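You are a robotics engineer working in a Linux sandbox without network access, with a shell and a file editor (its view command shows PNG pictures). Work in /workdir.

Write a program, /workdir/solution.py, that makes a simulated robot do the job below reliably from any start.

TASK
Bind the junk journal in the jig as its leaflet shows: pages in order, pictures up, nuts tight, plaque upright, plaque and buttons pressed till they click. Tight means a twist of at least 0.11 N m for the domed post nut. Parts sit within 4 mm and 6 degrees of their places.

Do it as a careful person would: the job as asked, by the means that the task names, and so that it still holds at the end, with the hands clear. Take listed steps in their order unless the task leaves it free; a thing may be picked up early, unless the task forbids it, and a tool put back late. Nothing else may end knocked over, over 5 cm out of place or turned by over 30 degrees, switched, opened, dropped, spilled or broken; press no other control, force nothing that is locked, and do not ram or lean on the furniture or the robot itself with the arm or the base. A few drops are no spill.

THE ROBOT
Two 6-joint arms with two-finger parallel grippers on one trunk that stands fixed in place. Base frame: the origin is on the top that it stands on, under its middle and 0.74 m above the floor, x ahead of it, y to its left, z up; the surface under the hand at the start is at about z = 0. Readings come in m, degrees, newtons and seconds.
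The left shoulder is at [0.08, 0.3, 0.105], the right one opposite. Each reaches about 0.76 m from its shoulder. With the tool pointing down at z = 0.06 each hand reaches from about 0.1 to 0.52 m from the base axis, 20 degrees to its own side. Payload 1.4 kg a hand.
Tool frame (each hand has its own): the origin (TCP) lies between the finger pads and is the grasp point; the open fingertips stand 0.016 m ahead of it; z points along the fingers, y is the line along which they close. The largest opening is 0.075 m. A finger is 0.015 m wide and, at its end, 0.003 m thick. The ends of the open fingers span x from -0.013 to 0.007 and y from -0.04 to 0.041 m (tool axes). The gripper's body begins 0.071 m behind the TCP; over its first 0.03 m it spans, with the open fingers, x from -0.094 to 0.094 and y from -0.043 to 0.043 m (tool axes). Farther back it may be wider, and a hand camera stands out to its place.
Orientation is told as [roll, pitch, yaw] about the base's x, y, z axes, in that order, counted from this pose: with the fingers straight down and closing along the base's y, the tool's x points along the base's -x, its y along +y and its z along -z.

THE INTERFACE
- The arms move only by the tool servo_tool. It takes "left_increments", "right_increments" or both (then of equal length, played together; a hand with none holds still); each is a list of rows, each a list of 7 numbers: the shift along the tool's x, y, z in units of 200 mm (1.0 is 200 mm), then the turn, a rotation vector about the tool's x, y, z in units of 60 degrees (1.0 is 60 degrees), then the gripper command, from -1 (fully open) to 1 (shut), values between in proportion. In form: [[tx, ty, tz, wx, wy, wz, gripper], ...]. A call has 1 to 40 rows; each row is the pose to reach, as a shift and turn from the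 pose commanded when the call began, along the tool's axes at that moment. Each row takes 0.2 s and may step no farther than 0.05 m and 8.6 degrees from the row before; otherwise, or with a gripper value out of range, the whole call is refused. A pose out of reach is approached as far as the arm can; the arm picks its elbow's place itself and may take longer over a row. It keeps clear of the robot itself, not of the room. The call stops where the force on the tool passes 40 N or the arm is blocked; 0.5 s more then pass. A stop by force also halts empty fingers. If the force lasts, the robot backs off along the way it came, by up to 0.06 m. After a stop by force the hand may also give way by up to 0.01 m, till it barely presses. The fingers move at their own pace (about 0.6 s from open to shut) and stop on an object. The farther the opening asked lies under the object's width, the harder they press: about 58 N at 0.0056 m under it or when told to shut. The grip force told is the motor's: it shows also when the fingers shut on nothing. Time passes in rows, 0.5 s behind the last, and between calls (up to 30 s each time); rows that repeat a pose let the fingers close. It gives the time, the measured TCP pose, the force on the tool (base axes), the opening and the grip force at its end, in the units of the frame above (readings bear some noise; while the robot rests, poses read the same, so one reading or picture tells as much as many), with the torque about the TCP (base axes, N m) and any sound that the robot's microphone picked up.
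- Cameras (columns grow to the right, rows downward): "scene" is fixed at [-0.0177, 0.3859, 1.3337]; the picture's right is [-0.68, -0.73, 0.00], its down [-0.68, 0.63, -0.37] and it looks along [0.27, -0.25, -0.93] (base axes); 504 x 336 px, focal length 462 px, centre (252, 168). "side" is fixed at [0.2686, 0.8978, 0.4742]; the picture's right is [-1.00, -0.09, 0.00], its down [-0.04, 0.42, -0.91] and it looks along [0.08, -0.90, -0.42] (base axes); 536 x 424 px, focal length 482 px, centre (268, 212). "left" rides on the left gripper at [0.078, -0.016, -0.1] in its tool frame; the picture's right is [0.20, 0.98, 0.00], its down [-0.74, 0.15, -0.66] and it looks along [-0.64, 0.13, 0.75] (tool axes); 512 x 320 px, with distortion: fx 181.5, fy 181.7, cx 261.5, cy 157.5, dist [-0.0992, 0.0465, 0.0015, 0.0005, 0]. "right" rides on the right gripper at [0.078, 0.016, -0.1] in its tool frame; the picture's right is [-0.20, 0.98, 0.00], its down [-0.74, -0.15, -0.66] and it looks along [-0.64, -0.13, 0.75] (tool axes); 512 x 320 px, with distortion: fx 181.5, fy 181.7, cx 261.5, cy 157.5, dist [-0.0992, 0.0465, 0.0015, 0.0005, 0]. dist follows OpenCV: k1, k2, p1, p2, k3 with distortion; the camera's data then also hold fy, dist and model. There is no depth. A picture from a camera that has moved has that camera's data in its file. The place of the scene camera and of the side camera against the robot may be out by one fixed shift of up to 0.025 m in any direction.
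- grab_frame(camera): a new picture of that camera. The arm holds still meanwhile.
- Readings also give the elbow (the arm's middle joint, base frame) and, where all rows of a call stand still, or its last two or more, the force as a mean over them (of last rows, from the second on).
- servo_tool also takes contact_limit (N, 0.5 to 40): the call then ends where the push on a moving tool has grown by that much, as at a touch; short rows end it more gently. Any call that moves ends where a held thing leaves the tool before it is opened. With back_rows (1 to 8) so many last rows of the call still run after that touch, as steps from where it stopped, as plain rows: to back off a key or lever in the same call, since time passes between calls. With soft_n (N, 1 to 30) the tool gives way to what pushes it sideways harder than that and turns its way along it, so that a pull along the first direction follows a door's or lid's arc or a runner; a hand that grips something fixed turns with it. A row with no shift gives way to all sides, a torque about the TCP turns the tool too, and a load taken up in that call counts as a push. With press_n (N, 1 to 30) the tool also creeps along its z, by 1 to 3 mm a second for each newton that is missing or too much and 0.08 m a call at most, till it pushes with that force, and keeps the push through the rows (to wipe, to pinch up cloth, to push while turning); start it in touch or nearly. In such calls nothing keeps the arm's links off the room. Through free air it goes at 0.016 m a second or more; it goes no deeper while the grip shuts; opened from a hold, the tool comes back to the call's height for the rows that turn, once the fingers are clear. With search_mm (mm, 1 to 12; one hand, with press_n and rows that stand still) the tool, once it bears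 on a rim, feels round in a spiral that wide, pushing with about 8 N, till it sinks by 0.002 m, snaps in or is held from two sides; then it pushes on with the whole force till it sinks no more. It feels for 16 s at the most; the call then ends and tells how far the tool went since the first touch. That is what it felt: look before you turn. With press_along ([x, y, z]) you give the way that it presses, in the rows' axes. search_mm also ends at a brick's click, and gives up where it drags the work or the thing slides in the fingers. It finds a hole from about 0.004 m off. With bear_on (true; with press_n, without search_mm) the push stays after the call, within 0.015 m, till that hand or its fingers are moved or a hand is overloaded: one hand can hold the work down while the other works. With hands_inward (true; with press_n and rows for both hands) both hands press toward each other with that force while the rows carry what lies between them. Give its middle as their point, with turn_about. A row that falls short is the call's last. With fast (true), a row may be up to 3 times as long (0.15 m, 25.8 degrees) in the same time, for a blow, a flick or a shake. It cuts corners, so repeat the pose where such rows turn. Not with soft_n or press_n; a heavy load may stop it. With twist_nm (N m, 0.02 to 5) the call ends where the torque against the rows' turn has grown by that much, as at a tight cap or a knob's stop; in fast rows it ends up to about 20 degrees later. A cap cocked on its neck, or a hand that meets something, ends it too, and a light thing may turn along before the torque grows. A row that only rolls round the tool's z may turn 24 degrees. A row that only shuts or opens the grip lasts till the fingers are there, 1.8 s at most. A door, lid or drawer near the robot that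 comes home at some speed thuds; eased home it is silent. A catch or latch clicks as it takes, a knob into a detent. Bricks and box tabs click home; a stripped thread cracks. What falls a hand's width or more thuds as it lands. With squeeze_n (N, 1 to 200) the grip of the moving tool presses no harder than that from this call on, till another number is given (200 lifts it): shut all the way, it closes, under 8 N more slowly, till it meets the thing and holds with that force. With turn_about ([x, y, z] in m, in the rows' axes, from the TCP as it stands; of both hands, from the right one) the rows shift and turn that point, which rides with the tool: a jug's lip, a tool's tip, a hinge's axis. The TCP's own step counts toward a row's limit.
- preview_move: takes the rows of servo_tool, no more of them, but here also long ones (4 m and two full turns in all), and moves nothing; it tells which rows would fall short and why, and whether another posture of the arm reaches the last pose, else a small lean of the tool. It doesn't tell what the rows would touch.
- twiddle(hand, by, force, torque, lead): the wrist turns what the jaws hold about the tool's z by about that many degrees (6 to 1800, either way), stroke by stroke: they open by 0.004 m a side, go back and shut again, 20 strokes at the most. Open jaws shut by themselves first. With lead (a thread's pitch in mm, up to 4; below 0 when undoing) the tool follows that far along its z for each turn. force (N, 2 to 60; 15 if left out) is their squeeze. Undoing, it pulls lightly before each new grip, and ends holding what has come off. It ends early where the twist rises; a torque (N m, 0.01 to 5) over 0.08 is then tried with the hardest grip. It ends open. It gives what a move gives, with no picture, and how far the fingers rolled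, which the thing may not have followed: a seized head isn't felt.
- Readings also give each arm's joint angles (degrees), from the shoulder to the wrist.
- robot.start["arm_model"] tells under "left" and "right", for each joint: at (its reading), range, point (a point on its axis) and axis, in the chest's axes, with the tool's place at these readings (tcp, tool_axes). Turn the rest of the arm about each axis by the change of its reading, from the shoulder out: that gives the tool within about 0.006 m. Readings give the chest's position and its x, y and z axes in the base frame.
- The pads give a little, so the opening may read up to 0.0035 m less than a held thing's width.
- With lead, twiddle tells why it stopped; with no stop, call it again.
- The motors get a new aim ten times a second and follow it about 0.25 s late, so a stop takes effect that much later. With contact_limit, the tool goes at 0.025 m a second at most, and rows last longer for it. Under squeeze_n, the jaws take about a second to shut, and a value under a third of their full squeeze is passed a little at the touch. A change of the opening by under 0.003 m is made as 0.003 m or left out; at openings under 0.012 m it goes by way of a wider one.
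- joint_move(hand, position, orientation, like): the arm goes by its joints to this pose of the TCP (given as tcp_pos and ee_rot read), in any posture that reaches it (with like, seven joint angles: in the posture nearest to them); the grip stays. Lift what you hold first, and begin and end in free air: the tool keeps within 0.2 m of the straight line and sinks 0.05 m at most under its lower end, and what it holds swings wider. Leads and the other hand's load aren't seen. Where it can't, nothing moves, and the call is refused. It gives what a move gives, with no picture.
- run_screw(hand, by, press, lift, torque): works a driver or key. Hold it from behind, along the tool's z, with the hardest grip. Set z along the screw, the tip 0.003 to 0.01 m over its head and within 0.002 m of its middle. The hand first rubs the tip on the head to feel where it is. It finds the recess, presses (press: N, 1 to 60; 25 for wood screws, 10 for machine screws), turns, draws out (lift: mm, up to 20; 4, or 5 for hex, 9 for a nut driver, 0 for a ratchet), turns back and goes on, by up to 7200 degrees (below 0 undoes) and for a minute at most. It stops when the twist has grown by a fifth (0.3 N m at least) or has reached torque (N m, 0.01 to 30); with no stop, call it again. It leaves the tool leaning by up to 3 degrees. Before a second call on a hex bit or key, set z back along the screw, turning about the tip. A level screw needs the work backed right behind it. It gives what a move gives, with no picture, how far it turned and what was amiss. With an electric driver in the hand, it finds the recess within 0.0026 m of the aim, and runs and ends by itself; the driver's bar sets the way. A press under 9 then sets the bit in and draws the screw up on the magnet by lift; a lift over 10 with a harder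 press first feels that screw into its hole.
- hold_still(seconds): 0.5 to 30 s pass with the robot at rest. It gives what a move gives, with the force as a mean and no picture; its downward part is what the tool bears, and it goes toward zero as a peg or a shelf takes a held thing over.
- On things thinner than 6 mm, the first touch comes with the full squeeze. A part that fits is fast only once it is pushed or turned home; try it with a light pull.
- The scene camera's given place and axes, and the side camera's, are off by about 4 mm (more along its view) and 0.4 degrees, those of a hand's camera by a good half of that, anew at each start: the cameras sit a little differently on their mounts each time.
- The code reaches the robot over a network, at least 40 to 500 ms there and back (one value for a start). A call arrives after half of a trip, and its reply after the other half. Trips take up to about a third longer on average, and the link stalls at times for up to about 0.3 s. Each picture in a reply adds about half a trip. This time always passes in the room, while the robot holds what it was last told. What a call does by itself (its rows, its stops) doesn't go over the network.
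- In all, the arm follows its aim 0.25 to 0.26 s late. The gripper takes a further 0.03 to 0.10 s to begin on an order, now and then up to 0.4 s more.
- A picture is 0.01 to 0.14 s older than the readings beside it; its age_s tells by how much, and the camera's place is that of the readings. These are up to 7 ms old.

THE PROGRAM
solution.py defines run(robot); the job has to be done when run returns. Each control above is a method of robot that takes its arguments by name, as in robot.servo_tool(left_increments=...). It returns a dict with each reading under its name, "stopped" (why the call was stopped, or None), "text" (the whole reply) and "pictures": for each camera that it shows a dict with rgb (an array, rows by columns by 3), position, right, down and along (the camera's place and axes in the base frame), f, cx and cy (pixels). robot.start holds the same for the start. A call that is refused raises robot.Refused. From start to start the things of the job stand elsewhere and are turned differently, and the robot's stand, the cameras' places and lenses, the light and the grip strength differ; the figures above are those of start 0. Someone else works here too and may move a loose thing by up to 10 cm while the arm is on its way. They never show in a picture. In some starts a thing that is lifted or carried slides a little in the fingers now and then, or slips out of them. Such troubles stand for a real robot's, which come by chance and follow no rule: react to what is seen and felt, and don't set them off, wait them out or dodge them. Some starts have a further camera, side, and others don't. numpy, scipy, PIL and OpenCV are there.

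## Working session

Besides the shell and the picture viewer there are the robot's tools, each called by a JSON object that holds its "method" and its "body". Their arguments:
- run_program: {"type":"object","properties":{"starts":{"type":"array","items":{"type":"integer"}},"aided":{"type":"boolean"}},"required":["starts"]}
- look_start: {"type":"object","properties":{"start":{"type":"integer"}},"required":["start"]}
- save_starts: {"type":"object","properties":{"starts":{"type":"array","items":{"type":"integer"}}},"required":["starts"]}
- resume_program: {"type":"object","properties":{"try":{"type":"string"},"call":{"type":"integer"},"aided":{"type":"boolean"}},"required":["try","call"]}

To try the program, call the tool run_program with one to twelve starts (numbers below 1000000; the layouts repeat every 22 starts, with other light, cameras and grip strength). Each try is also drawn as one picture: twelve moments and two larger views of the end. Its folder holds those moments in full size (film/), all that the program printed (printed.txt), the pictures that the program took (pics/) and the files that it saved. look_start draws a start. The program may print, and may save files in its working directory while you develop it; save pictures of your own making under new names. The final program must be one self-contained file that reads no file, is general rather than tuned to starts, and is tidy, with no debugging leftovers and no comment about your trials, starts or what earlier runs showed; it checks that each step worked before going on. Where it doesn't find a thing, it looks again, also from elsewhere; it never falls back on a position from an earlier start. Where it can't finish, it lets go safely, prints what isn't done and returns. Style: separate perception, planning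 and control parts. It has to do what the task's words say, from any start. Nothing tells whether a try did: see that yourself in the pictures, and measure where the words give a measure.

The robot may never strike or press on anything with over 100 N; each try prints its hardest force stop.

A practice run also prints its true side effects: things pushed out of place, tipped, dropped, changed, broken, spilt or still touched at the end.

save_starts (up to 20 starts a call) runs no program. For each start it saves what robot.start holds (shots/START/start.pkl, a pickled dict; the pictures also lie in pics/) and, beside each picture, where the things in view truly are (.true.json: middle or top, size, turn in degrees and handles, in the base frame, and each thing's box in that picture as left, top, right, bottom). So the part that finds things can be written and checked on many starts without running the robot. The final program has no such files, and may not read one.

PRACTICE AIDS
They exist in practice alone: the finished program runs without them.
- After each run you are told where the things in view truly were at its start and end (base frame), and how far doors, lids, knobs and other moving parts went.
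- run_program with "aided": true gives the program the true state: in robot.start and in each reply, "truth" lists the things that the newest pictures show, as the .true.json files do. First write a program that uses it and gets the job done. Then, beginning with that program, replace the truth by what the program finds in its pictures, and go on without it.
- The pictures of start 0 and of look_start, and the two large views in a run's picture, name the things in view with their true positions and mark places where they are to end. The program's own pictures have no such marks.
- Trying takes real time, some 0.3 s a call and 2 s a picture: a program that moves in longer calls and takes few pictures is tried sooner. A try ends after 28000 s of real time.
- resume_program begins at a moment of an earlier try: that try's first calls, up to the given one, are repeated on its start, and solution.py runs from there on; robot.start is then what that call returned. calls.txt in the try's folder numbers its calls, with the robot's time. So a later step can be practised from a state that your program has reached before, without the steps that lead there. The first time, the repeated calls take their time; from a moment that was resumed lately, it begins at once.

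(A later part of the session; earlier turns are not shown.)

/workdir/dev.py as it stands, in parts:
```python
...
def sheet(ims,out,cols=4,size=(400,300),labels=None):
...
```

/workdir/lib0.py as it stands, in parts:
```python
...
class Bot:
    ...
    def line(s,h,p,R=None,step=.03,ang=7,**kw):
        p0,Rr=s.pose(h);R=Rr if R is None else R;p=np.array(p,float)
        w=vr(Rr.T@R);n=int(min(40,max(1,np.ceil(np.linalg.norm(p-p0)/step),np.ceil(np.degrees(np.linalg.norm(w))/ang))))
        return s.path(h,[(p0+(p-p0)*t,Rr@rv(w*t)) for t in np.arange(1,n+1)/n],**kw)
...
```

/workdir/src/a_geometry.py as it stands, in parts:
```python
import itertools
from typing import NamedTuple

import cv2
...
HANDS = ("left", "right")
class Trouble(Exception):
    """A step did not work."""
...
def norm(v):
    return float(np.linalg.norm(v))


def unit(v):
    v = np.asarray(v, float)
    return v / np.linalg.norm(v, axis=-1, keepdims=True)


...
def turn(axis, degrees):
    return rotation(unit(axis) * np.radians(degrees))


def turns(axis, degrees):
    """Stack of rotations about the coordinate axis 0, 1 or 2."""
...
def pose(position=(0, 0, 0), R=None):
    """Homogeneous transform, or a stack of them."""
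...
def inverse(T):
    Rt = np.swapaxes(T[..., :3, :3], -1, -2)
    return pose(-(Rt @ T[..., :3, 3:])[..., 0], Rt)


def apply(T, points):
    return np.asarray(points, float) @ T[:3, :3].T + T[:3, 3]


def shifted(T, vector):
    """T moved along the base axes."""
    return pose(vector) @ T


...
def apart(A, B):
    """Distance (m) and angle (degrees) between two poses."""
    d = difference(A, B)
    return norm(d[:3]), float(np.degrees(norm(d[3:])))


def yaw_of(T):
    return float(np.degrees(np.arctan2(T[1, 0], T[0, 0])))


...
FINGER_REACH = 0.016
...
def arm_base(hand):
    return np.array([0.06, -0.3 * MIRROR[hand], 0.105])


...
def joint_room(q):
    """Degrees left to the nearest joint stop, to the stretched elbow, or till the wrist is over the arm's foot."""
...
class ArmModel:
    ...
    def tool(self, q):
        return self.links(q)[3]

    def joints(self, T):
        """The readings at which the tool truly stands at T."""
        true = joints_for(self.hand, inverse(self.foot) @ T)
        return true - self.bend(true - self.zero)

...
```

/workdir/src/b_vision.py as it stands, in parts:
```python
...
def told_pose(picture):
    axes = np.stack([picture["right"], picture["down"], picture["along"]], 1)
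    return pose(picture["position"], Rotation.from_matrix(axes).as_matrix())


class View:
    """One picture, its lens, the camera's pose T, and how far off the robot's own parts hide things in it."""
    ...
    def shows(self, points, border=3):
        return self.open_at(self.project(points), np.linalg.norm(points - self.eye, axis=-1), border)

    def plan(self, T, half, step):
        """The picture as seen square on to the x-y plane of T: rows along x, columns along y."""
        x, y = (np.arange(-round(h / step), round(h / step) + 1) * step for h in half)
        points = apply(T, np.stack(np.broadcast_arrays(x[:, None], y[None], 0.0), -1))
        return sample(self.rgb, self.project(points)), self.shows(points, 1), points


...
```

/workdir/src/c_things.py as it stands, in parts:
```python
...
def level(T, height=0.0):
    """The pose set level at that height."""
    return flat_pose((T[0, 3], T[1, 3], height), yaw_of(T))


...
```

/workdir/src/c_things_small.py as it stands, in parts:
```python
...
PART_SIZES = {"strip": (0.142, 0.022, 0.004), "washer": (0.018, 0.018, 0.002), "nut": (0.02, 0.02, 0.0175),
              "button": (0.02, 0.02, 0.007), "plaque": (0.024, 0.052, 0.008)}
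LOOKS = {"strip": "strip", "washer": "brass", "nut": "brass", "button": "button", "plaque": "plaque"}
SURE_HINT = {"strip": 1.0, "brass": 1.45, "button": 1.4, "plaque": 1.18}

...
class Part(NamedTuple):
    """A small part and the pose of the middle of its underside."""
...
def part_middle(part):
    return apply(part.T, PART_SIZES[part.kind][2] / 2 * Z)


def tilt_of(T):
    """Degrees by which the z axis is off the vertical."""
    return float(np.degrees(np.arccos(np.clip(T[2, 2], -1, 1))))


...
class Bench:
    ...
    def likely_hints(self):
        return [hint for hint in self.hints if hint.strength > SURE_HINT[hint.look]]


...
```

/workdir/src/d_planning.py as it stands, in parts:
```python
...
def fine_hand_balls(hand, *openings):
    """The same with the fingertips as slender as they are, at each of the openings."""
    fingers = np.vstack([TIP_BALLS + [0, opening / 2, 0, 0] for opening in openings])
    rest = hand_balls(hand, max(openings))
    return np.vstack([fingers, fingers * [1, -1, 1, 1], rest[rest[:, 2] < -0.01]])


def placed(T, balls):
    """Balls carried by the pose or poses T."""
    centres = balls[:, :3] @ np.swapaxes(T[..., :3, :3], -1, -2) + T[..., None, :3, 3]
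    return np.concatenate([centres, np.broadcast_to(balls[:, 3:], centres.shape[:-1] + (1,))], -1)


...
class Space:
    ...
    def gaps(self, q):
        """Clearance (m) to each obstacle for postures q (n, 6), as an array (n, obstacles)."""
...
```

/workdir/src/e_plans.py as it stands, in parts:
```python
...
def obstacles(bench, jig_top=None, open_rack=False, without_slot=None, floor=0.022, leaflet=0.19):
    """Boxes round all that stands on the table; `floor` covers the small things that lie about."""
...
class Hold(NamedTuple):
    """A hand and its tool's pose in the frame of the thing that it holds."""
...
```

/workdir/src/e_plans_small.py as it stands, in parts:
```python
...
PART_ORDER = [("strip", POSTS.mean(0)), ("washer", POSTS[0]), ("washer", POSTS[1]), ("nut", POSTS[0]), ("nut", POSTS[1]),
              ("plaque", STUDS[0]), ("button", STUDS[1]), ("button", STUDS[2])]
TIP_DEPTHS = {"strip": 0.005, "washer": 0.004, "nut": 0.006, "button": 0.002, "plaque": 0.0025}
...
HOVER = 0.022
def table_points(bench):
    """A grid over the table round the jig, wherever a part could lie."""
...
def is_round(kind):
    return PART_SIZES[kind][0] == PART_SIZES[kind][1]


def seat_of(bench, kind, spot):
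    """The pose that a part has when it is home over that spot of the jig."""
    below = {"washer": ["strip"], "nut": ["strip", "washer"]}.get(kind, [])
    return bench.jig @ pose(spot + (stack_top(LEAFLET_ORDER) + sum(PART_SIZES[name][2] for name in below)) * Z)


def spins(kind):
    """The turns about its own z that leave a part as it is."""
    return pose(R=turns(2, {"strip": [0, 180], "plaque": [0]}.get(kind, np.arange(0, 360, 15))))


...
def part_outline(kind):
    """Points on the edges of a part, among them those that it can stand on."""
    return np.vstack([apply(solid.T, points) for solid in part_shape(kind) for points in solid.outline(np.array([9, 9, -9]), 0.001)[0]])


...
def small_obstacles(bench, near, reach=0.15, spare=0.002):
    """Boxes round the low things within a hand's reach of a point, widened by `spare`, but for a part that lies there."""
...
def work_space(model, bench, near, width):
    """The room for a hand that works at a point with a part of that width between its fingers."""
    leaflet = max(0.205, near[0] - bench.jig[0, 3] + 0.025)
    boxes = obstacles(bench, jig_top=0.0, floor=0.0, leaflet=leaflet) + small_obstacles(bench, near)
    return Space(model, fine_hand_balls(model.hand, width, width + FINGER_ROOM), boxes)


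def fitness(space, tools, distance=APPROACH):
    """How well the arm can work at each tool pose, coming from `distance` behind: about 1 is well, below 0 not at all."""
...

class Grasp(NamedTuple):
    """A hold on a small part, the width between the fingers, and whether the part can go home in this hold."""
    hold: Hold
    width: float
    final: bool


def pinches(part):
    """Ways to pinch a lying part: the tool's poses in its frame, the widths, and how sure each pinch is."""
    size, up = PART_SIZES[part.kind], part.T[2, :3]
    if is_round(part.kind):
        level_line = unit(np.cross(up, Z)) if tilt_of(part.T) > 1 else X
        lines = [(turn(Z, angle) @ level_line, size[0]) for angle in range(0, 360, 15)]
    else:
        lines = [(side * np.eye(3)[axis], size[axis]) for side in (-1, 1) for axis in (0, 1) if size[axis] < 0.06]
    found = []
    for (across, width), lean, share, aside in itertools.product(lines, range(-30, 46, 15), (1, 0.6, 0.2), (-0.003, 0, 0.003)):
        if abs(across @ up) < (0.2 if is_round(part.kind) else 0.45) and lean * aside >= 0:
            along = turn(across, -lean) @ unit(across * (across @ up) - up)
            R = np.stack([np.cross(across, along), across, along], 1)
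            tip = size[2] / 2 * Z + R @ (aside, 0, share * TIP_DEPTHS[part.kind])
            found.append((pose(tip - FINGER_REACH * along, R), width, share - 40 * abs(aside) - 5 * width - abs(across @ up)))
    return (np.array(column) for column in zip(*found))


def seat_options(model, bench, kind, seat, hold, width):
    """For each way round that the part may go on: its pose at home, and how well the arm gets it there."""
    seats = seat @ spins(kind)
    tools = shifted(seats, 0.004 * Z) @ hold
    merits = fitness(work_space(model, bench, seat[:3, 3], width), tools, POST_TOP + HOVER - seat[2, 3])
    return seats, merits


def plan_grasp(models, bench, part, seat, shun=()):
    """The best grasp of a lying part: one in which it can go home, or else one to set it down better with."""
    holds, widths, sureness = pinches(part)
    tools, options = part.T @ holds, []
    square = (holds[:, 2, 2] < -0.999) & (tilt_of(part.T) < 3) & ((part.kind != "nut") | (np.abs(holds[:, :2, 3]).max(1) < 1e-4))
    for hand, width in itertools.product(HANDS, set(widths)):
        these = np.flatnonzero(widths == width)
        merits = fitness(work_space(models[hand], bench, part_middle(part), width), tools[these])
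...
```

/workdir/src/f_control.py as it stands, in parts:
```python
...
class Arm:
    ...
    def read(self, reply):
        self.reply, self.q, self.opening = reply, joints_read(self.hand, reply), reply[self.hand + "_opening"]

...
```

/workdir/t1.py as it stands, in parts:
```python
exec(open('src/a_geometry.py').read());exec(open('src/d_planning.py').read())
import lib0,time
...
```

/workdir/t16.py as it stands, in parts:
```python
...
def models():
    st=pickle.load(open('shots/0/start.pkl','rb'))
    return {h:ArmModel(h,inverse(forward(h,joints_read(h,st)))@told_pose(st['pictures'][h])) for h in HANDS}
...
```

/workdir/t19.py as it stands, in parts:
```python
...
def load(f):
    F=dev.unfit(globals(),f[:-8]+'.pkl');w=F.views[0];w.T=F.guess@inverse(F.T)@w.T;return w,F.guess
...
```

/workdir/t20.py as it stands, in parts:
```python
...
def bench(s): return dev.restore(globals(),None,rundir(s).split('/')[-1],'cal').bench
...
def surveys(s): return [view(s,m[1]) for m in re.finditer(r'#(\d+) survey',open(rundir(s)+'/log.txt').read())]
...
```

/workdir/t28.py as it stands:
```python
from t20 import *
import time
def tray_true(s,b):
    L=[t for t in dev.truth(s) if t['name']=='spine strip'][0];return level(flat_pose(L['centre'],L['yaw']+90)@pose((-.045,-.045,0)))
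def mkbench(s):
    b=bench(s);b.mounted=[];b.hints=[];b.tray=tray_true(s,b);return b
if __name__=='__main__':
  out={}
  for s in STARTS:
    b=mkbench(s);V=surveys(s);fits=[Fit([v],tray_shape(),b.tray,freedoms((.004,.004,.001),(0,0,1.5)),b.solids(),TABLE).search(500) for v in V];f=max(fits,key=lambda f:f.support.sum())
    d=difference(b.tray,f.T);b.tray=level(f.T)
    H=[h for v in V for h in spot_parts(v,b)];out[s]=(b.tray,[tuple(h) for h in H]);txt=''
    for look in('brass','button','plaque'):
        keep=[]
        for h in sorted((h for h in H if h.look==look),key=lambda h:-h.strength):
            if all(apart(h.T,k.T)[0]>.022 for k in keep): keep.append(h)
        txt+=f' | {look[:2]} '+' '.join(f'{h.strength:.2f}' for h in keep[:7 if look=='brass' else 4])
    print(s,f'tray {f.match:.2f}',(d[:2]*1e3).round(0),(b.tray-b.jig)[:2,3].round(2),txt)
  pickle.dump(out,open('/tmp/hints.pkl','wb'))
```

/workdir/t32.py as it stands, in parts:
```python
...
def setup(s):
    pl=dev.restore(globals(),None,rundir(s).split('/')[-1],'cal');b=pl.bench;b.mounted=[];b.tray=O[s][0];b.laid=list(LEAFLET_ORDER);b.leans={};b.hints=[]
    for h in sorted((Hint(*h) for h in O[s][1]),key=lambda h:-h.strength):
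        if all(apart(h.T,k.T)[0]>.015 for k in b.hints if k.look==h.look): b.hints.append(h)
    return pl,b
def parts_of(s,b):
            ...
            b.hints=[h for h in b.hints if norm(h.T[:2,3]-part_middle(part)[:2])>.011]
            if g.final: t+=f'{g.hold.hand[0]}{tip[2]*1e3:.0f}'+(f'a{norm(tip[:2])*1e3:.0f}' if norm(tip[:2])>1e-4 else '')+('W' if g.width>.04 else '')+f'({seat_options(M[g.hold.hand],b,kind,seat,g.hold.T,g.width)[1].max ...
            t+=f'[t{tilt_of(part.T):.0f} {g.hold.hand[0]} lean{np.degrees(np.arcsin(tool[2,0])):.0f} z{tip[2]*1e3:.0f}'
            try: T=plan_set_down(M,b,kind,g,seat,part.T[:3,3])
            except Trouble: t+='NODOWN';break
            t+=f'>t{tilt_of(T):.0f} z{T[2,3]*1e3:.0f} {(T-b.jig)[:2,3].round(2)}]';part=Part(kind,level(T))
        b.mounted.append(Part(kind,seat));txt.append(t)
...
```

```bash
cd /workdir; sed -i 's/and lean \* aside >= 0:/and lean * aside <= 0:/' src/e_plans_small.py; cat > t33.py <<'E'
from t32 import *
for s in (0,17,2):
    pl,b=setup(s);M=pl.rig.models;P=parts_of(s,b)
    for k in (0,3,4,5):
        part=P[k]
        if part.kind=='nut' and tilt_of(part.T)<5 or s==2 and k==0: continue
        holds,widths,sure=pinches(part);tools=part.T@holds;sp=work_space(M['left'],b,part_middle(part),widths[0])
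        q=M['left'].joints(tools);room=joint_room(q);G=sp.gaps(q);lean=np.degrees(np.arcsin(-tools[:,2,0])).round();ang=np.degrees(np.arccos(-holds[:,2,2].clip(-1,1)))
        print(s,part.kind,part.T[:3,3],'z',part.T[:3,2].round(1),len(sp.boxes))
        sel=np.flatnonzero((ang<(62 if part.kind=='nut' else 3))&(sure>sure.max()-(.9 if part.kind=='nut' else .2)))
        seen=set()
        for i in sel[np.argsort(-G[sel].min(1))]:
            key=(holds[i,:2,1].round(1).tobytes(),lean[i])
            if key in seen: continue
            seen.add(key);print('   lean',lean[i],'ang',ang[i].round(),'room',room[i].round(),q[i].round(),'gap',(G[i].min()*1e3).round(1),G[i].argmin(), sp.boxes[min(G[i].argmin(),len(sp.boxes)-1)].half)
        if part.kind=='plaque':
            b.mounted=[Part(kk,seat_of(b,kk,sp_)) for kk,sp_ in PART_ORDER[:5]]
            for yaw in(0,90,180,270):
                w=.052 if yaw%180==0 else .024;h=pose(.018*Z,turn(Z,yaw)@TOOL_DOWN);sp=work_space(M['left'],b,seat_of(b,'plaque',STUDS[0])[:3,3],w);q=M['left'].joints(seat_of(b,'plaque',STUDS[0])@pose(.004*Z)@h)
                print('   seat',yaw,seat_options(M['left'],b,'plaque',seat_of(b,'plaque',STUDS[0]),h,w)[1].round(2),q.round(),sp.gaps(q[None]).min().round(4))
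E
python t33.py 2>&1 | cut -c1-170 | head -70
```

```text
0 strip [0.405  0.3695 0.016 ] z [0. 0. 1.] 20
   lean -0.0 ang 0.0 room 24.0 [-11.  33.  84.  64.  89. -13.] gap -8.0 18 [0.013 0.027 0.021]
   lean -0.0 ang 0.0 room -46.0 [-14.  15. 110.  56.  89. 164.] gap -8.0 18 [0.013 0.027 0.021]
0 plaque [0.1555 0.2266 0.    ] z [0. 0. 1.] 13
   lean -0.0 ang 0.0 room 18.0 [ 11. -29. 150.  60.  89.  68.] gap 1.5 0 [5. 5. 1.]
   lean -0.0 ang 0.0 room 18.0 [ 53. -29. 150.  60.  88. -71.] gap 1.5 0 [5. 5. 1.]
   lean -0.0 ang 0.0 room 29.0 [ 32. -19. 145.  55.  88.  -2.] gap -30.7 13 [0.037 0.1   0.02 ]
   lean -0.0 ang 0.0 room -63.0 [  32.  -46.  156.   71.   88. -181.] gap -35.9 13 [0.037 0.1   0.02 ]
   seat 0 [0.41] [26. 24. 86. 72. 88. 25.] 0.0011
   seat 90 [0.34] [ 23.  11. 103.  68.  88. 111.] 0.006
   seat 180 [-2.27] [  34.    7.  107.   67.   88. -148.] 0.0011
   seat 270 [0.56] [ 36.  20.  90.  70.  88. -56.] 0.006
17 strip [0.3643 0.3485 0.016 ] z [0. 0. 1.] 19
   lean -0.0 ang 0.0 room 31.0 [ -9.  21. 101.  57.  90.  -7.] gap -8.0 16 [0.013 0.027 0.021]
   lean -0.0 ang 0.0 room -52.0 [-11.   3. 124.  53.  90. 170.] gap -8.0 16 [0.013 0.027 0.021]
17 nut [0.1934 0.3168 0.01  ] z [-1.  0.  0.] 13
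   lean 45.0 ang 45.0 room -10.0 [-36. -84. 166.  59.  65. -26.] gap -38.7 13 [0.013 0.027 0.021]
   lean 30.0 ang 60.0 room 1.0 [-17. -62. 160.  52.  81. -14.] gap -46.5 13 [0.013 0.027 0.021]
   lean -30.0 ang 60.0 room -14.0 [-101.  -66.  169.   84.   61.   78.] gap -56.7 13 [0.013 0.027 0.021]
17 plaque [0.1846 0.1664 0.    ] z [0. 0. 1.] 16
   lean -0.0 ang 0.0 room 32.0 [ 60. -15. 143.  52.  90. -78.] gap 1.5 0 [5. 5. 1.]
   lean -0.0 ang 0.0 room -59.0 [ 45. -29. 151.  58.  90. 177.] gap 1.5 0 [5. 5. 1.]
   lean -0.0 ang 0.0 room 38.0 [ 47.  -4. 134.  50.  90.  -1.] gap -8.5 10 [0.0814 0.0613 0.058 ]
   lean -0.0 ang 0.0 room 33.0 [ 33. -14. 142.  52.  90.  75.] gap -8.5 10 [0.0814 0.0613 0.058 ]
   seat 0 [0.41] [27. 22. 88. 69. 90. 29.] 0.0011
   seat 90 [0.05] [ 23.  10. 104.  66.  90. 115.] 0.006
   seat 180 [-1.95] [  35.    6.  108.   65.   90. -143.] 0.0011
   seat 270 [0.71] [ 36.  19.  92.  68.  90. -52.] 0.006
2 nut [0.2635 0.415  0.01  ] z [0. 1. 0.] 15
   lean 30.0 ang 60.0 room -15.0 [ -35.   13.  115.   75.   68. -133.] gap 6.0 0 [5. 5. 1.]
   lean 45.0 ang 45.0 room -27.0 [ -41.   24.  107.   87.   60. -145.] gap -31.1 4 [0.14  0.085 0.05 ]
   lean -30.0 ang 60.0 room 16.0 [-45.  28. 107.  72.  72.  36.] gap -32.6 4 [0.14  0.085 0.05 ]
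2 plaque [0.4573 0.2549 0.0063] z [-0.  -0.3  1. ] 23
   lean 15.0 ang 2.0 room 13.0 [ 10.  44.  66.  75. 108.  62.] gap 1.0 8 [0.122 0.077 0.008]
   lean -15.0 ang 2.0 room 11.0 [  20.   39.   80.   70.  108. -107.] gap -14.0 10 [0.0814 0.0613 0.058 ]
   seat 0 [0.2] [27. 26. 82. 75. 91. 23.] 0.0011
   seat 90 [0.47] [ 23.  14. 100.  71.  91. 109.] 0.006
   seat 180 [-2.43] [  34.   10.  104.   70.   91. -150.] 0.0011
   seat 270 [0.31] [ 36.  23.  87.  74.  91. -58.] 0.006
```

```bash
cd /workdir; python - <<'E'
p='src/e_plans_small.py';s=open(p).read()
s=s[:s.index('class Grasp(NamedTuple)')]
s+='''class Grasp(NamedTuple):
    """A hold on a small part, the width between the fingers, and whether the part can go home in this hold."""
    hold: Hold
    width: float
    final: bool


def pinches(kind, stance):
    """Ways to pinch a part in that stance: the tool's poses in its frame, the widths, and how sure each pinch is."""
    size, up = PART_SIZES[kind], stance[2, :3]
    if is_round(kind):
        level_line = unit(np.cross(up, Z)) if tilt_of(stance) > 1 else X
        lines = [(turn(Z, angle) @ level_line, size[0]) for angle in range(0, 360, 15)]
    else:
        lines = [(side * np.eye(3)[axis], size[axis]) for side in (-1, 1) for axis in (0, 1) if size[axis] < 0.06]
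    found = []
    for (across, width), lean, share, aside in itertools.product(lines, range(-30, 46, 15), (1, 0.6, 0.2), (-0.003, 0, 0.003)):
        if abs(across @ up) < 0.45 and lean * aside <= 0:
            along = turn(across, -lean) @ unit(across * (across @ up) - up)
            R = np.stack([np.cross(across, along), across, along], 1)
            tip = size[2] / 2 * Z + R @ (aside, 0, share * TIP_DEPTHS[kind])
            found.append((pose(tip - FINGER_REACH * along, R), width, share - 40 * abs(aside) - 5 * width - abs(across @ up)))
    return (np.array(column) for column in zip(*found))


def best_seat(model, bench, kind, seat, hold, width):
    """The way round in which the arm best gets a held part home, and how well."""
    seats = seat @ spins(kind)
    space = work_space(model, bench, seat[:3, 3], width)
    merits = fitness(space, shifted(seats, 0.004 * Z) @ hold, POST_TOP + HOVER - seat[2, 3])
    merits -= 0.002 * np.nan_to_num(np.abs(model.joints(seats @ hold)[:, 5]))
    return seats[np.argmax(merits)], merits.max()


def grasp_options(model, bench, kind, stance, seat):
    """Grasps of a part in that stance, and their merits, wherever it lies: the sooner it gets home, the better."""
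    options, homes = [], {}
    for T, width, sureness in zip(*pinches(kind, stance)):
        lean, home = np.degrees(np.arccos(max(-1, min(-T[2, 2], 1)))), -1
        if lean < 1 and tilt_of(stance) < 3 and (kind != "nut" or norm(T[:2, 3]) < 1e-4):
            way = is_round(kind) or tuple(T[:2, 1].round())
            if way not in homes:
                homes[way] = best_seat(model, bench, kind, seat, T, width)[1]
            home = homes[way]
        left_over = max(lean - (45 if T[2, 0] < 0 else 28), 0)
        prospect = 1 + min(home, 0.7) if home > 0 else -lean / 100 - (left_over > 20)
        options.append((sureness + prospect, Grasp(Hold(model.hand, T), width, home > 0)))
    return options


def workable(model, bench, near, places, grasps):
    """Fitness of each grasp for a part at each of the poses `places`, as an array (places, grasps)."""
    holds, widths = np.array([grasp.hold.T for grasp in grasps]), np.array([grasp.width for grasp in grasps])
    merits = np.zeros((len(places), len(grasps)))
    for width in set(widths):
        tools = (places[:, None] @ holds[widths == width]).reshape(-1, 4, 4)
        merits[:, widths == width] = fitness(work_space(model, bench, near, width), tools).reshape(len(places), -1)
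    return np.where(merits > 0, np.minimum(merits, 0.7), -np.inf)


def plan_grasp(models, bench, part, seat, shun=()):
    """The best grasp of a lying part, unlike the holds in `shun` that have failed."""
    choices = []
    for hand, model in models.items():
        merits, grasps = zip(*grasp_options(model, bench, part.kind, part.T, seat))
        worn = [sum(old.hand == hand and apart(old.T, grasp.hold.T)[1] < 40 for old in shun) for grasp in grasps]
        choices += zip(workable(model, bench, part_middle(part), part.T[None], grasps)[0] + merits - 0.7 * np.array(worn), grasps)
    merit, grasp = max(choices, key=lambda choice: choice[0])
    if merit == -np.inf:
        raise Trouble(f"no hand can take the {part.kind} where it lies")
    return grasp


def free_spots(bench, kind, near, count=10):
    """Places on the table, well apart, that have room for a part and are handy to the arms."""
    points = table_points(bench) * [1, 1, 0]
    boxes = obstacles(bench)[1:] + small_obstacles(bench, bench.jig[:3, 3], reach=1.0)
    room = np.min([box.gap(np.c_[points, np.zeros(len(points))][:, None]) for box in boxes], 0) - max(PART_SIZES[kind]) / 2
    reach = np.min([np.abs(np.linalg.norm(points[:, :2] - arm_base(hand)[:2], axis=1) - 0.28) for hand in HANDS], 0)
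    worth = 25 * np.minimum(room, 0.03) - 3 * reach - np.linalg.norm(points - near, axis=1)
    spots = []
    for k in np.argsort(-worth):
        if len(spots) < count and room[k] > 0.004 and all(norm(points[k] - spot) > 0.03 for _, spot in spots):
            spots.append((worth[k], points[k]))
    return spots


def plan_set_down(models, bench, part, grasp, seat):
    """The pose at which to let a part go on the table, upright if that can be, so that it can be taken better."""
    (hand, hold), kind, yaws = grasp.hold, part.kind, turns(2, np.arange(0, 360, 15))
    middle, outline = PART_SIZES[kind][2] / 2 * Z, part_outline(kind)

    def standing(spot, attitudes):
        return pose(spot - (attitudes @ (outline - middle).T)[:, 2].min(1)[:, None] * Z, attitudes) @ pose(-middle)

    for stance, tips in ((np.eye(3), np.arange(-20, 21, 5)), (part.T[:3, :3], np.zeros(1))):
        later = {}
        for taker, model in models.items():
            options = sorted(grasp_options(model, bench, kind, pose(R=stance), seat), key=lambda option: option[0])
            later[taker] = list(zip(*{option[1].hold.T[:3, :3].round(2).tobytes(): option for option in options}.values()))
        best, most = None, -np.inf
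        for worth, spot in free_spots(bench, kind, part.T[:3, 3]):
            rests = shifted(standing(spot, yaws @ stance), 0.004 * Z)
            outlook = np.max([(workable(models[taker], bench, spot, rests, [grasps[k] for k in top]) + np.array(merits)[top]).max(1)
                              for taker, (merits, grasps) in later.items() for top in [np.argsort(merits)[::-1][:24]]], 0)
            for tip in tips:
                places = standing(spot, yaws @ stance @ turn(hold[:3, 1], tip))
                drop = max(0.001 - Box(pose(-Z), (9, 9, 1)).gap(placed(places[0] @ hold, fine_hand_balls(hand, grasp.width))), 0)
                if drop < 0.005:
                    places = shifted(places, drop * Z)
                    merits = workable(models[hand], bench, spot, places, [grasp])[:, 0] + outlook + worth - 100 * drop - abs(tip) / 30
                    if merits.max() > most:
                        best, most = places[np.argmax(merits)], merits.max()
        if best is not None:
            return best
    raise Trouble(f"there is no place to set the {kind} down")
'''
open(p,'w').write(s)
p='src/c_things_small.py';s=open(p).read()
s=s.replace('''        return [hint for hint in self.hints if hint.strength > SURE_HINT[hint.look]]
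''','''        """The strongest hints, as many of each look as there are parts still to be mounted."""
        left = Counter(PART_COUNTS) - Counter(LOOKS[part.kind] for part in self.mounted)
        ranked = sorted(self.hints, key=lambda hint: -hint.strength)
        return [hint for look, count in left.items() for hint in [hint for hint in ranked if hint.look == look][:count]]
''').replace('SURE_HINT = {"strip": 1.0, "brass": 1.45, "button": 1.4, "plaque": 1.18}','PART_COUNTS = {"strip": 1, "brass": 4, "button": 2, "plaque": 1}')
open(p,'w').write(s)
p='src/a_geometry.py';s=open(p).read()
s=s.replace("import itertools\n","import itertools\nfrom collections import Counter\n");open(p,'w').write(s)
p='t32.py';s=open(p).read()
s=s.replace("seat_options(M[g.hold.hand],b,kind,seat,g.hold.T,g.width)[1].max()","best_seat(M[g.hold.hand],b,kind,seat,g.hold.T,g.width)[1]").replace("plan_set_down(M,b,kind,g,seat,part.T[:3,3])","plan_set_down(M,b,part,g,seat)").replace("part=Part(kind,level(T))","part=Part(kind,level(T) if tilt_of(T)<45 else T)").replace("np.arcsin(tool[2,0])","np.arcsin(-tool[2,0])")
open(p,'w').write(s)
E
python t32.py 2>&1 | tail -30
```

```text
0 s:l-3(0.8) w:l-3(0.7) w:l-3(0.6) n:l3(0.8) n:l3(0.5) p:l2(0.5) b:l2(0.6) b:l2(0.7) 3s
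1 s:l-3(0.8) w:l-3(0.7) w:l-3(0.7) n:l3(0.9) n:l3(0.8) p:[t0 l lean-0 z2>t0 z0 [ 0.02 -0.12]]l2(0.6) b:NOGRASP[-0.13 -0.05] b:[t0 l lean15 z2>t0 z0 [ 0.01 -0.11]]l2(0.8) 10s
2 s:l-3(0.5) w:l-3(0.7) w:l-3(0.4) n:l3(0.6) n:[t90 l lean-0 z9>t90 z10 [-0.03  0.32]][t90 l lean45 z5>t20 z2 [-0.02  0.31]]l3(0.3) p:[t16 l lean-0 z2>t0 z0 [-0.13 -0.11]]l2(0.3) b:l2(0.4) b:l2(0.5) 11s
3 s:l-3(0.9) w:l-3(0.7) w:l-3(0.7) n:l3(0.9) n:l3(0.9) p:l2(0.8) b:[t0 l lean-15 z2>t0 z0 [-0.2  -0.11]]l2(1.0) b:l2(1.0) 6s
4 s:l-3(0.9) w:l-3(0.7) w:l-3(0.7) n:l3(0.9) n:l3(0.8) p:[t0 l lean-0 z2>t0 z0 [0.05 0.31]]l2(0.7) b:[t43 l lean-0 z2>t15 z3 [0.05 0.31]]l2(0.8) b:l2(0.9) 8s
5 s:l-3(0.8) w:l-3(0.7) w:l-3(0.7) n:l3(0.9) n:l3(0.6) p:l2W(0.3) b:l2(0.7) b:l2(0.8) 3s
28 s:[t0 l lean15 z-3>t5 z6 [-0.18  0.3 ]]r1(0.8) w:r-3(0.7) w:r-3(0.7) n:r3(0.9) n:r3(0.7) p:[t0 r lean15 z2>t0 z0 [ 0.11 -0.12]]r2(0.7) b:r2(0.9) b:r2(0.9) 6s
7 s:r-3(0.9) w:r-3(0.7) w:r-3(0.7) n:r3(0.9) n:r3(0.9) p:r2(0.9) b:r2(1.0) b:r2(1.0) 3s
8 s:l-3(0.9) w:l-3(0.7) w:l-3(0.7) n:l3(0.9) n:l3(0.8) p:l2a3(0.7) b:l3(0.8) b:l2(0.9) 3s
10 s:l-3(0.7) w:l-3(0.7) w:l-3(0.6) n:l3(0.7) n:l3(0.5) p:l2(0.4) b:l2(0.6) b:l2(0.6) 3s
11 s:l-3(0.8) w:l-3(0.7) w:l-3(0.7) n:l3(0.7) n:l3(0.6) p:[t16 l lean15 z2>t0 z0 [-0.13 -0.11]]l2(0.5) b:l2(0.7) b:l2(0.7) 5s
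12 s:l-3(0.7) w:l-3(0.7) w:l-3(0.6) n:l3(0.7) n:l3(0.5) p:l2(0.4) b:l2(0.5) b:l2(0.6) 3s
13 s:l-3(0.9) w:l-3(0.7) w:l-3(0.6) n:l3(0.9) n:l3(0.7) p:[t0 r lean15 z2>t0 z0 [-0.17 -0.06]]l2a3(0.4) b:l2(0.8) b:l2(0.8) 6s
14 s:[t0 l lean-0 z-3>t5 z6 [-0.23  0.27]]r1(0.4) w:r-3(0.6) w:r-3(0.4) n:r3(0.6) n:r3(0.3) p:r2(0.5) b:r2(0.6) b:r2(0.7) 3s
15 s:[t0 r lean15 z-3>t5 z6 [-0.17  0.33]]r1(0.6) w:r-3(0.7) w:r-3(0.6) n:r3(0.7) n:r3(0.5) p:NOGRASP[-0.14 -0.  ] b:r2(0.7) b:[t0 l lean-15 z2>t0 z0 [-0.13  0.31]]r2(0.7) 8s
16 s:l-3(0.7) w:l-3(0.7) w:l-3(0.6) n:l3(0.8) n:l3(0.6) p:[t13 l lean15 z3>t0 z0 [-0.19 -0.  ]]l2(0.2) b:l2(0.6) b:l2(0.7) 7s
17 s:l-3(0.9) w:l-3(0.7) w:l-3(0.7) n:[t90 l lean-30 z12>t90 z10 [-0.09  0.32]][t90 l lean-30 z3>t10 z3 [-0.03  0.31]]l3(0.9) n:l3(0.7) p:[t0 l lean-0 z2>t0 z0 [-0.17 -0.15]]l2(0.6) b:l2(0.8) b:l2(0.9) 13s
18 s:NOGRASP[0.06 0.2 ] w:l-3(0.7) w:l-3(0.7) n:l3(0.9) n:l3(0.8) p:l2W(0.3) b:l2(0.9) b:l2(1.0) 3s
19 s:l-3(0.7) w:l-3(0.7) w:l-3(0.5) n:l3(0.8) n:l3(0.6) p:l2W(0.2) b:l2(0.6) b:l2(0.7) 3s
20 s:l-3(0.9) w:l-3(0.7) w:l-3(0.6) n:l3(0.9) n:l3(0.7) p:[t0 l lean15 z2>t0 z0 [-0.07 -0.15]]l2(0.7) b:l2(0.8) b:[t17 l lean-0 z2>t0 z1 [-0.05 -0.17]]l2(0.8) 10s
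21 s:l-3(0.9) w:l-3(0.7) w:l-3(0.7) n:l3(0.9) n:l3(0.7) p:[t14 l lean-15 z2>t0 z0 [-0.13 -0.09]]l2(0.6) b:[t0 r lean15 z2>t0 z0 [-0.13 -0.09]]l2(0.8) b:l2(0.9) 10s
```

```bash
cd /workdir; python - <<'E'
p='src/e_plans_small.py';s=open(p).read()
s=s.replace('''    found = []
    for (across, width), lean, share, aside in itertools.product(lines, range(-30, 46, 15), (1, 0.6, 0.2), (-0.003, 0, 0.003)):
        if abs(across @ up) < 0.45 and lean * aside <= 0:
            along''','''    found, asides = [], (-0.003, 0, 0.003, *{"strip": (-0.045, 0.045), "plaque": (-0.015, 0.015)}.get(kind, ()))
    for (across, width), lean, share, aside in itertools.product(lines, range(-30, 46, 15), (1, 0.6, 0.2), asides):
        if abs(across @ up) < 0.45 and (lean * aside <= 0 if abs(aside) < 0.01 else width < 0.03):
            along''').replace('''tip = size[2] / 2 * Z + R @ (aside, 0, share * TIP_DEPTHS[kind])
            found.append((pose(tip - FINGER_REACH * along, R), width, share - 40 * abs(aside) - 5 * width - abs(across @ up)))''',
'''tip = size[2] / 2 * Z + aside * unit(np.cross(across, -up)) + share * TIP_DEPTHS[kind] * along
            sureness = share - 2.5 * np.sqrt(abs(aside)) - 5 * width - abs(across @ up)
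            found.append((pose(tip - FINGER_REACH * along, R), width, sureness))''')
s=s.replace('''        if lean < 1 and tilt_of(stance) < 3 and (kind != "nut" or norm(T[:2, 3]) < 1e-4):
            way = is_round(kind) or tuple(T[:2, 1].round())
''','''        if tilt_of(stance) < 3 and (norm(T[:2, 3]) < 1e-4 and lean < 1 if kind == "nut" else lean < 31 and norm(T[:2, 3]) < 0.06):
            way = tuple(np.r_[T[2], () if is_round(kind) else T[:2, [1, 3]].ravel()].round(3))
''').replace("prospect = 1 + min(home, 0.7) if home > 0 else -lean / 100 - (left_over > 20)","prospect = (1 + min(home, 0.7) if home > 0 else 0) - lean / 60 - (left_over > 20)")
s=s.replace(" and norm(T[:2, 3]) < 0.06):","):")
open(p,'w').write(s)
E
cat > t33.py <<'E'
from t32 import *
for s,k in ((1,6),(15,5),(18,0)):
    pl,b=setup(s);M=pl.rig.models;P=parts_of(s,b);part=P[k];b.mounted=[Part(kk,seat_of(b,kk,sp_)) for kk,sp_ in PART_ORDER[:k]]
    print(s,part.kind,part.T[:3,3],yaw_of(part.T),'jig',b.jig[:2,3],'rack',b.rack[:2,3],yaw_of(b.rack),[(h.look,round(h.strength,1),apply(inverse(part.T),h.T[:3,3]).round(3)) for h in b.likely_hints() if apart(h.T,part.T)[0]<.08])
    for h in HANDS:
        holds,widths,sure=pinches(part.kind,part.T);tools=part.T@holds;sp=work_space(M[h],b,part_middle(part),widths.min())
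        q=M[h].joints(tools);room=joint_room(q);G=sp.gaps(q);lean=np.degrees(np.arcsin(-tools[:,2,0])).round()
        sel=np.flatnonzero(room>0);seen=set()
        for i in sel[np.argsort(-G[sel].min(1))]:
            key=(holds[i,:2,1].round(1).tobytes(),lean[i])
            if key in seen or len(seen)>4: continue
            seen.add(key);j=G[i].argmin();print('  ',h,'lean',lean[i],'x',tools[i,:2,0].round(1),'room',room[i].round(),q[i].round(),'gap',(G[i].min()*1e3).round(1),sp.boxes[j].half if j<len(sp.boxes) else j-len(sp.boxes))
E
python t33.py 2>&1 | cut -c1-250 | head -70; python - <<'E'
import cv2,numpy as np
a=[cv2.resize(cv2.imread(f'/workdir/shots/{s}/pics/000_scene.png'),None,fx=1.6,fy=1.6,interpolation=cv2.INTER_CUBIC) for s in (1,15)]
cv2.imwrite('/workdir/v/a.png',np.hstack(a))
E
```

```text
1 button [ 0.0863 -0.0139  0.    ] 0.0 jig [0.2198 0.0331] rack [ 0.3411 -0.2237] 7.38954547942558 [('button', np.float32(2.0), array([0.  , 0.  , 0.01]))]
   left lean 45.0 x [0.2 0.7] room 25.0 [ 78. -13. 150.  -1.  71. -22.] gap -3.4 [0.05 0.05 0.5 ]
   left lean -30.0 x [-0.4  0.8] room 0.0 [79. 49. 70. 88. 81. 13.] gap -4.3 [0.05 0.05 0.5 ]
   left lean -0.0 x [-0.3  1. ] room 33.0 [ 85.  21. 102.  55.  90.   7.] gap -4.6 [0.05 0.05 0.5 ]
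   left lean 45.0 x [0.  0.7] room 23.0 [ 84. -15. 152.  -4.  86.  -6.] gap -6.7 [0.05 0.05 0.5 ]
   left lean 30.0 x [0.  0.9] room 40.0 [ 85.  -5. 135.  17.  87.  -6.] gap -6.7 [0.05 0.05 0.5 ]
   right lean 45.0 x [ 0.2 -0.7] room 22.0 [ 78. -17. 153.  -1.  71. -20.] gap -3.4 [0.05 0.05 0.5 ]
   right lean 45.0 x [ 0.4 -0.6] room 27.0 [ 73. -12. 148.   7.  58. -38.] gap -3.7 [0.05 0.05 0.5 ]
   right lean -0.0 x [-0.3 -1. ] room 36.0 [ 85.  19. 106.  52.  90.   9.] gap -3.8 [0.05 0.05 0.5 ]
   right lean -0.0 x [-0.5 -0.9] room 36.0 [ 84.  17. 108.  52.  90.  23.] gap -4.5 [0.0814 0.0613 0.058 ]
   right lean 45.0 x [ 0.7 -0.2] room 18.0 [  68.   13.  120.   51.   45. -100.] gap -6.4 [0.0814 0.0613 0.058 ]
15 plaque [ 0.1931 -0.2596  0.    ] 88.00000017209338 jig [ 0.3296 -0.2576] rack [ 0.3463 -0.5087] 1.650580981420066 [('plaque', 1.9, array([0.  , 0.  , 0.01]))]
   left lean 30.0 x [0.  0.9] room 26.0 [ 76.  57.  46.  48.  82. -17.] gap 0.6 [5. 5. 1.]
   left lean 45.0 x [0.  0.7] room 60.0 [ 75.  42.  80.  14.  78. -15.] gap -0.7 [5. 5. 1.]
   right lean -0.0 x [0. 1.] room 18.0 [ -2. -28. 150.  61.  88.  90.] gap 3.5 [5. 5. 1.]
   right lean -0.0 x [-0. -1.] room 25.0 [ 29. -21. 147.  58.  88. -59.] gap 3.5 [5. 5. 1.]
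   right lean 15.0 x [-0. -1.] room 20.0 [ 14. -28. 149.  58.  74. -73.] gap 2.0 [5. 5. 1.]
   right lean 15.0 x [0. 1.] room 9.0 [ 16. -24. 147.  65. 103. 109.] gap 2.0 [5. 5. 1.]
   right lean -15.0 x [0. 1.] room 21.0 [-22. -21. 151.  58.  74.  70.] gap 1.8 [5. 5. 1.]
18 strip [0.3873 0.3378 0.016 ] -3.511459408650356 jig [0.3299 0.1358] rack [ 0.3035 -0.1053] 3.490867611820012 [('brass', np.float32(1.2), array([-0.006,  0.022,  0.002]))]
   left lean -0.0 x [-1.   0.1] room 28.0 [-5. 30. 87. 60. 90. -8.] gap 9.0 [0.122 0.077 0.008]
   left lean 15.0 x [-1.   0.1] room 48.0 [ -7.  16. 107.  40.  87.  -9.] gap 7.5 [0.122 0.077 0.008]
   left lean -15.0 x [-1.   0.1] room 7.0 [-4. 47. 65. 81. 92. -7.] gap 7.3 [0.122 0.077 0.008]
   left lean 30.0 x [-0.9  0.1] room 50.0 [ -8.   4. 125.  19.  84.  -9.] gap 6.2 [0.122 0.077 0.008]
   left lean 45.0 x [-0.7  0. ] room 33.0 [-10.  -5. 142.  -4.  80.  -9.] gap 4.9 [0.122 0.077 0.008]
```

View /workdir/v/a.png

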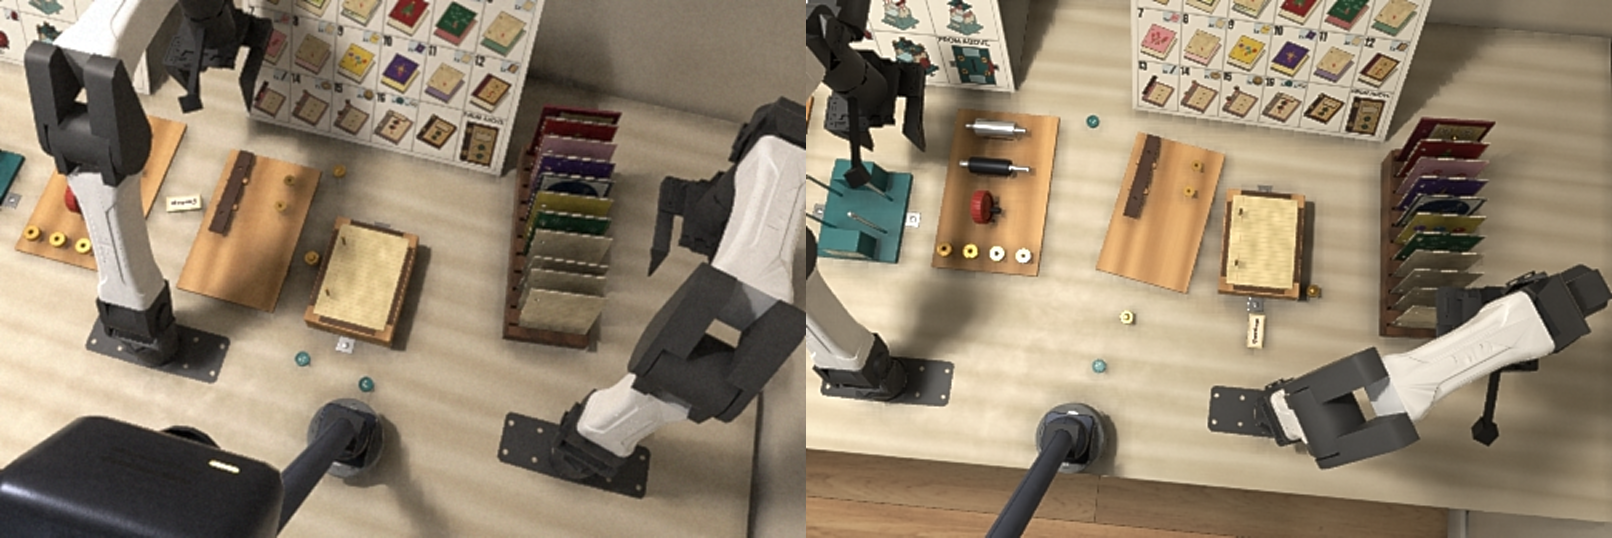

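```bash
cd /workdir; cat > t34.py <<'E'
from t20 import *
ims=[]
for s in (1,13,19,16,12,20,10,4):
    for v in surveys(s):
        if v.shows(np.array([[0,0,.03],[0,0,.09],[.05,0,0]])).all() and len(ims)<6:
            z=unit(v.eye*[1,1,0]);T=pose((0,0,.08),np.stack([-Z,np.cross(z,-Z),z],1))
            im=v.plan(T,(.12,.1),.0005)[0][...,::-1].astype(np.uint8).copy()
            for k in range(0,481,20): cv2.line(im,(0,k),(8 if k%100 else 16,k),(0,255,0),1);cv2.line(im,(k,0),(k,8 if k%100 else 16),(0,255,0),1)
            ims.append(im);print(s,v.eye.round(2))
dev.sheet(ims,'v/a.png',3,(400,480))
E
python t34.py
```

```text
12 [0.09 0.07 0.26]
```

View /workdir/v/a.png

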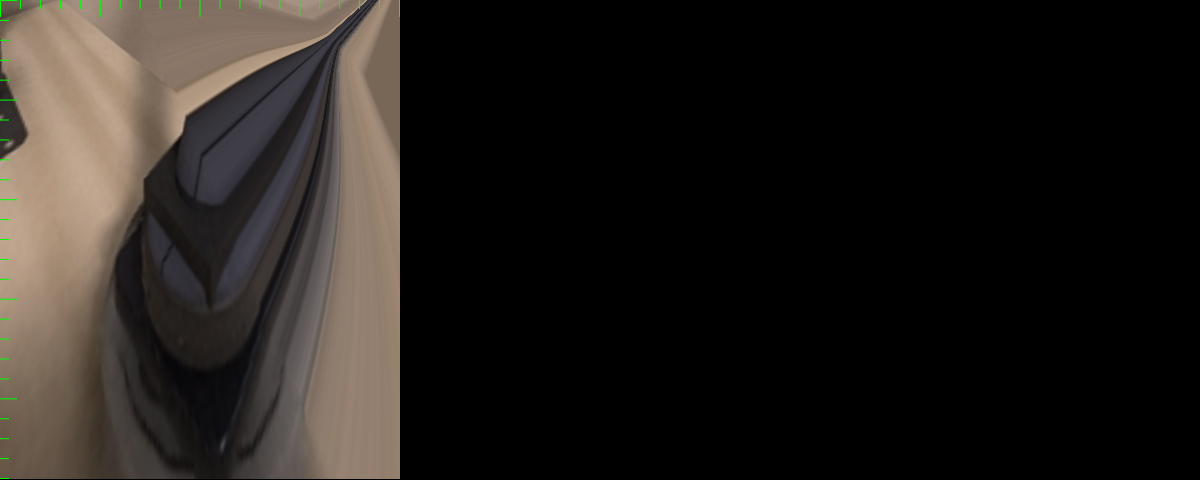

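```bash
cd /workdir; cat > t34.py <<'E'
from t20 import *
ims=[]
for s in range(24):
    try: st=pickle.load(open(f'shots/{s}/start.pkl','rb'))
    except: continue
    if 'side' in st['pictures'] and len(ims)<4:
        p=st['pictures']['side'];v=View(p,told_pose(p),np.array([[9,9,9,.01]]))
        z=unit(v.eye*[1,1,0]);T=pose((0,0,.14),np.stack([-Z,np.cross(z,-Z),z],1))
        im=v.plan(T,(.2,.1),.0007)[0][...,::-1].astype(np.uint8).copy()
        for k in range(0,41): a=int(k*.01/.0007);cv2.line(im,(0,a),(8 if k%5 else 16,a),(0,255,0),1);cv2.line(im,(a,0),(a,8 if k%5 else 16),(0,255,0),1)
        ims.append(im);print(s,v.eye.round(2))
dev.sheet(ims,'v/a.png',4,(287,573))
E
python t34.py
```

```text
0 [0.27 0.9  0.47]
1 [-0.55  1.32  0.65]
2 [-1.46  1.98  1.2 ]
3 [0.13 0.93 0.32]
```

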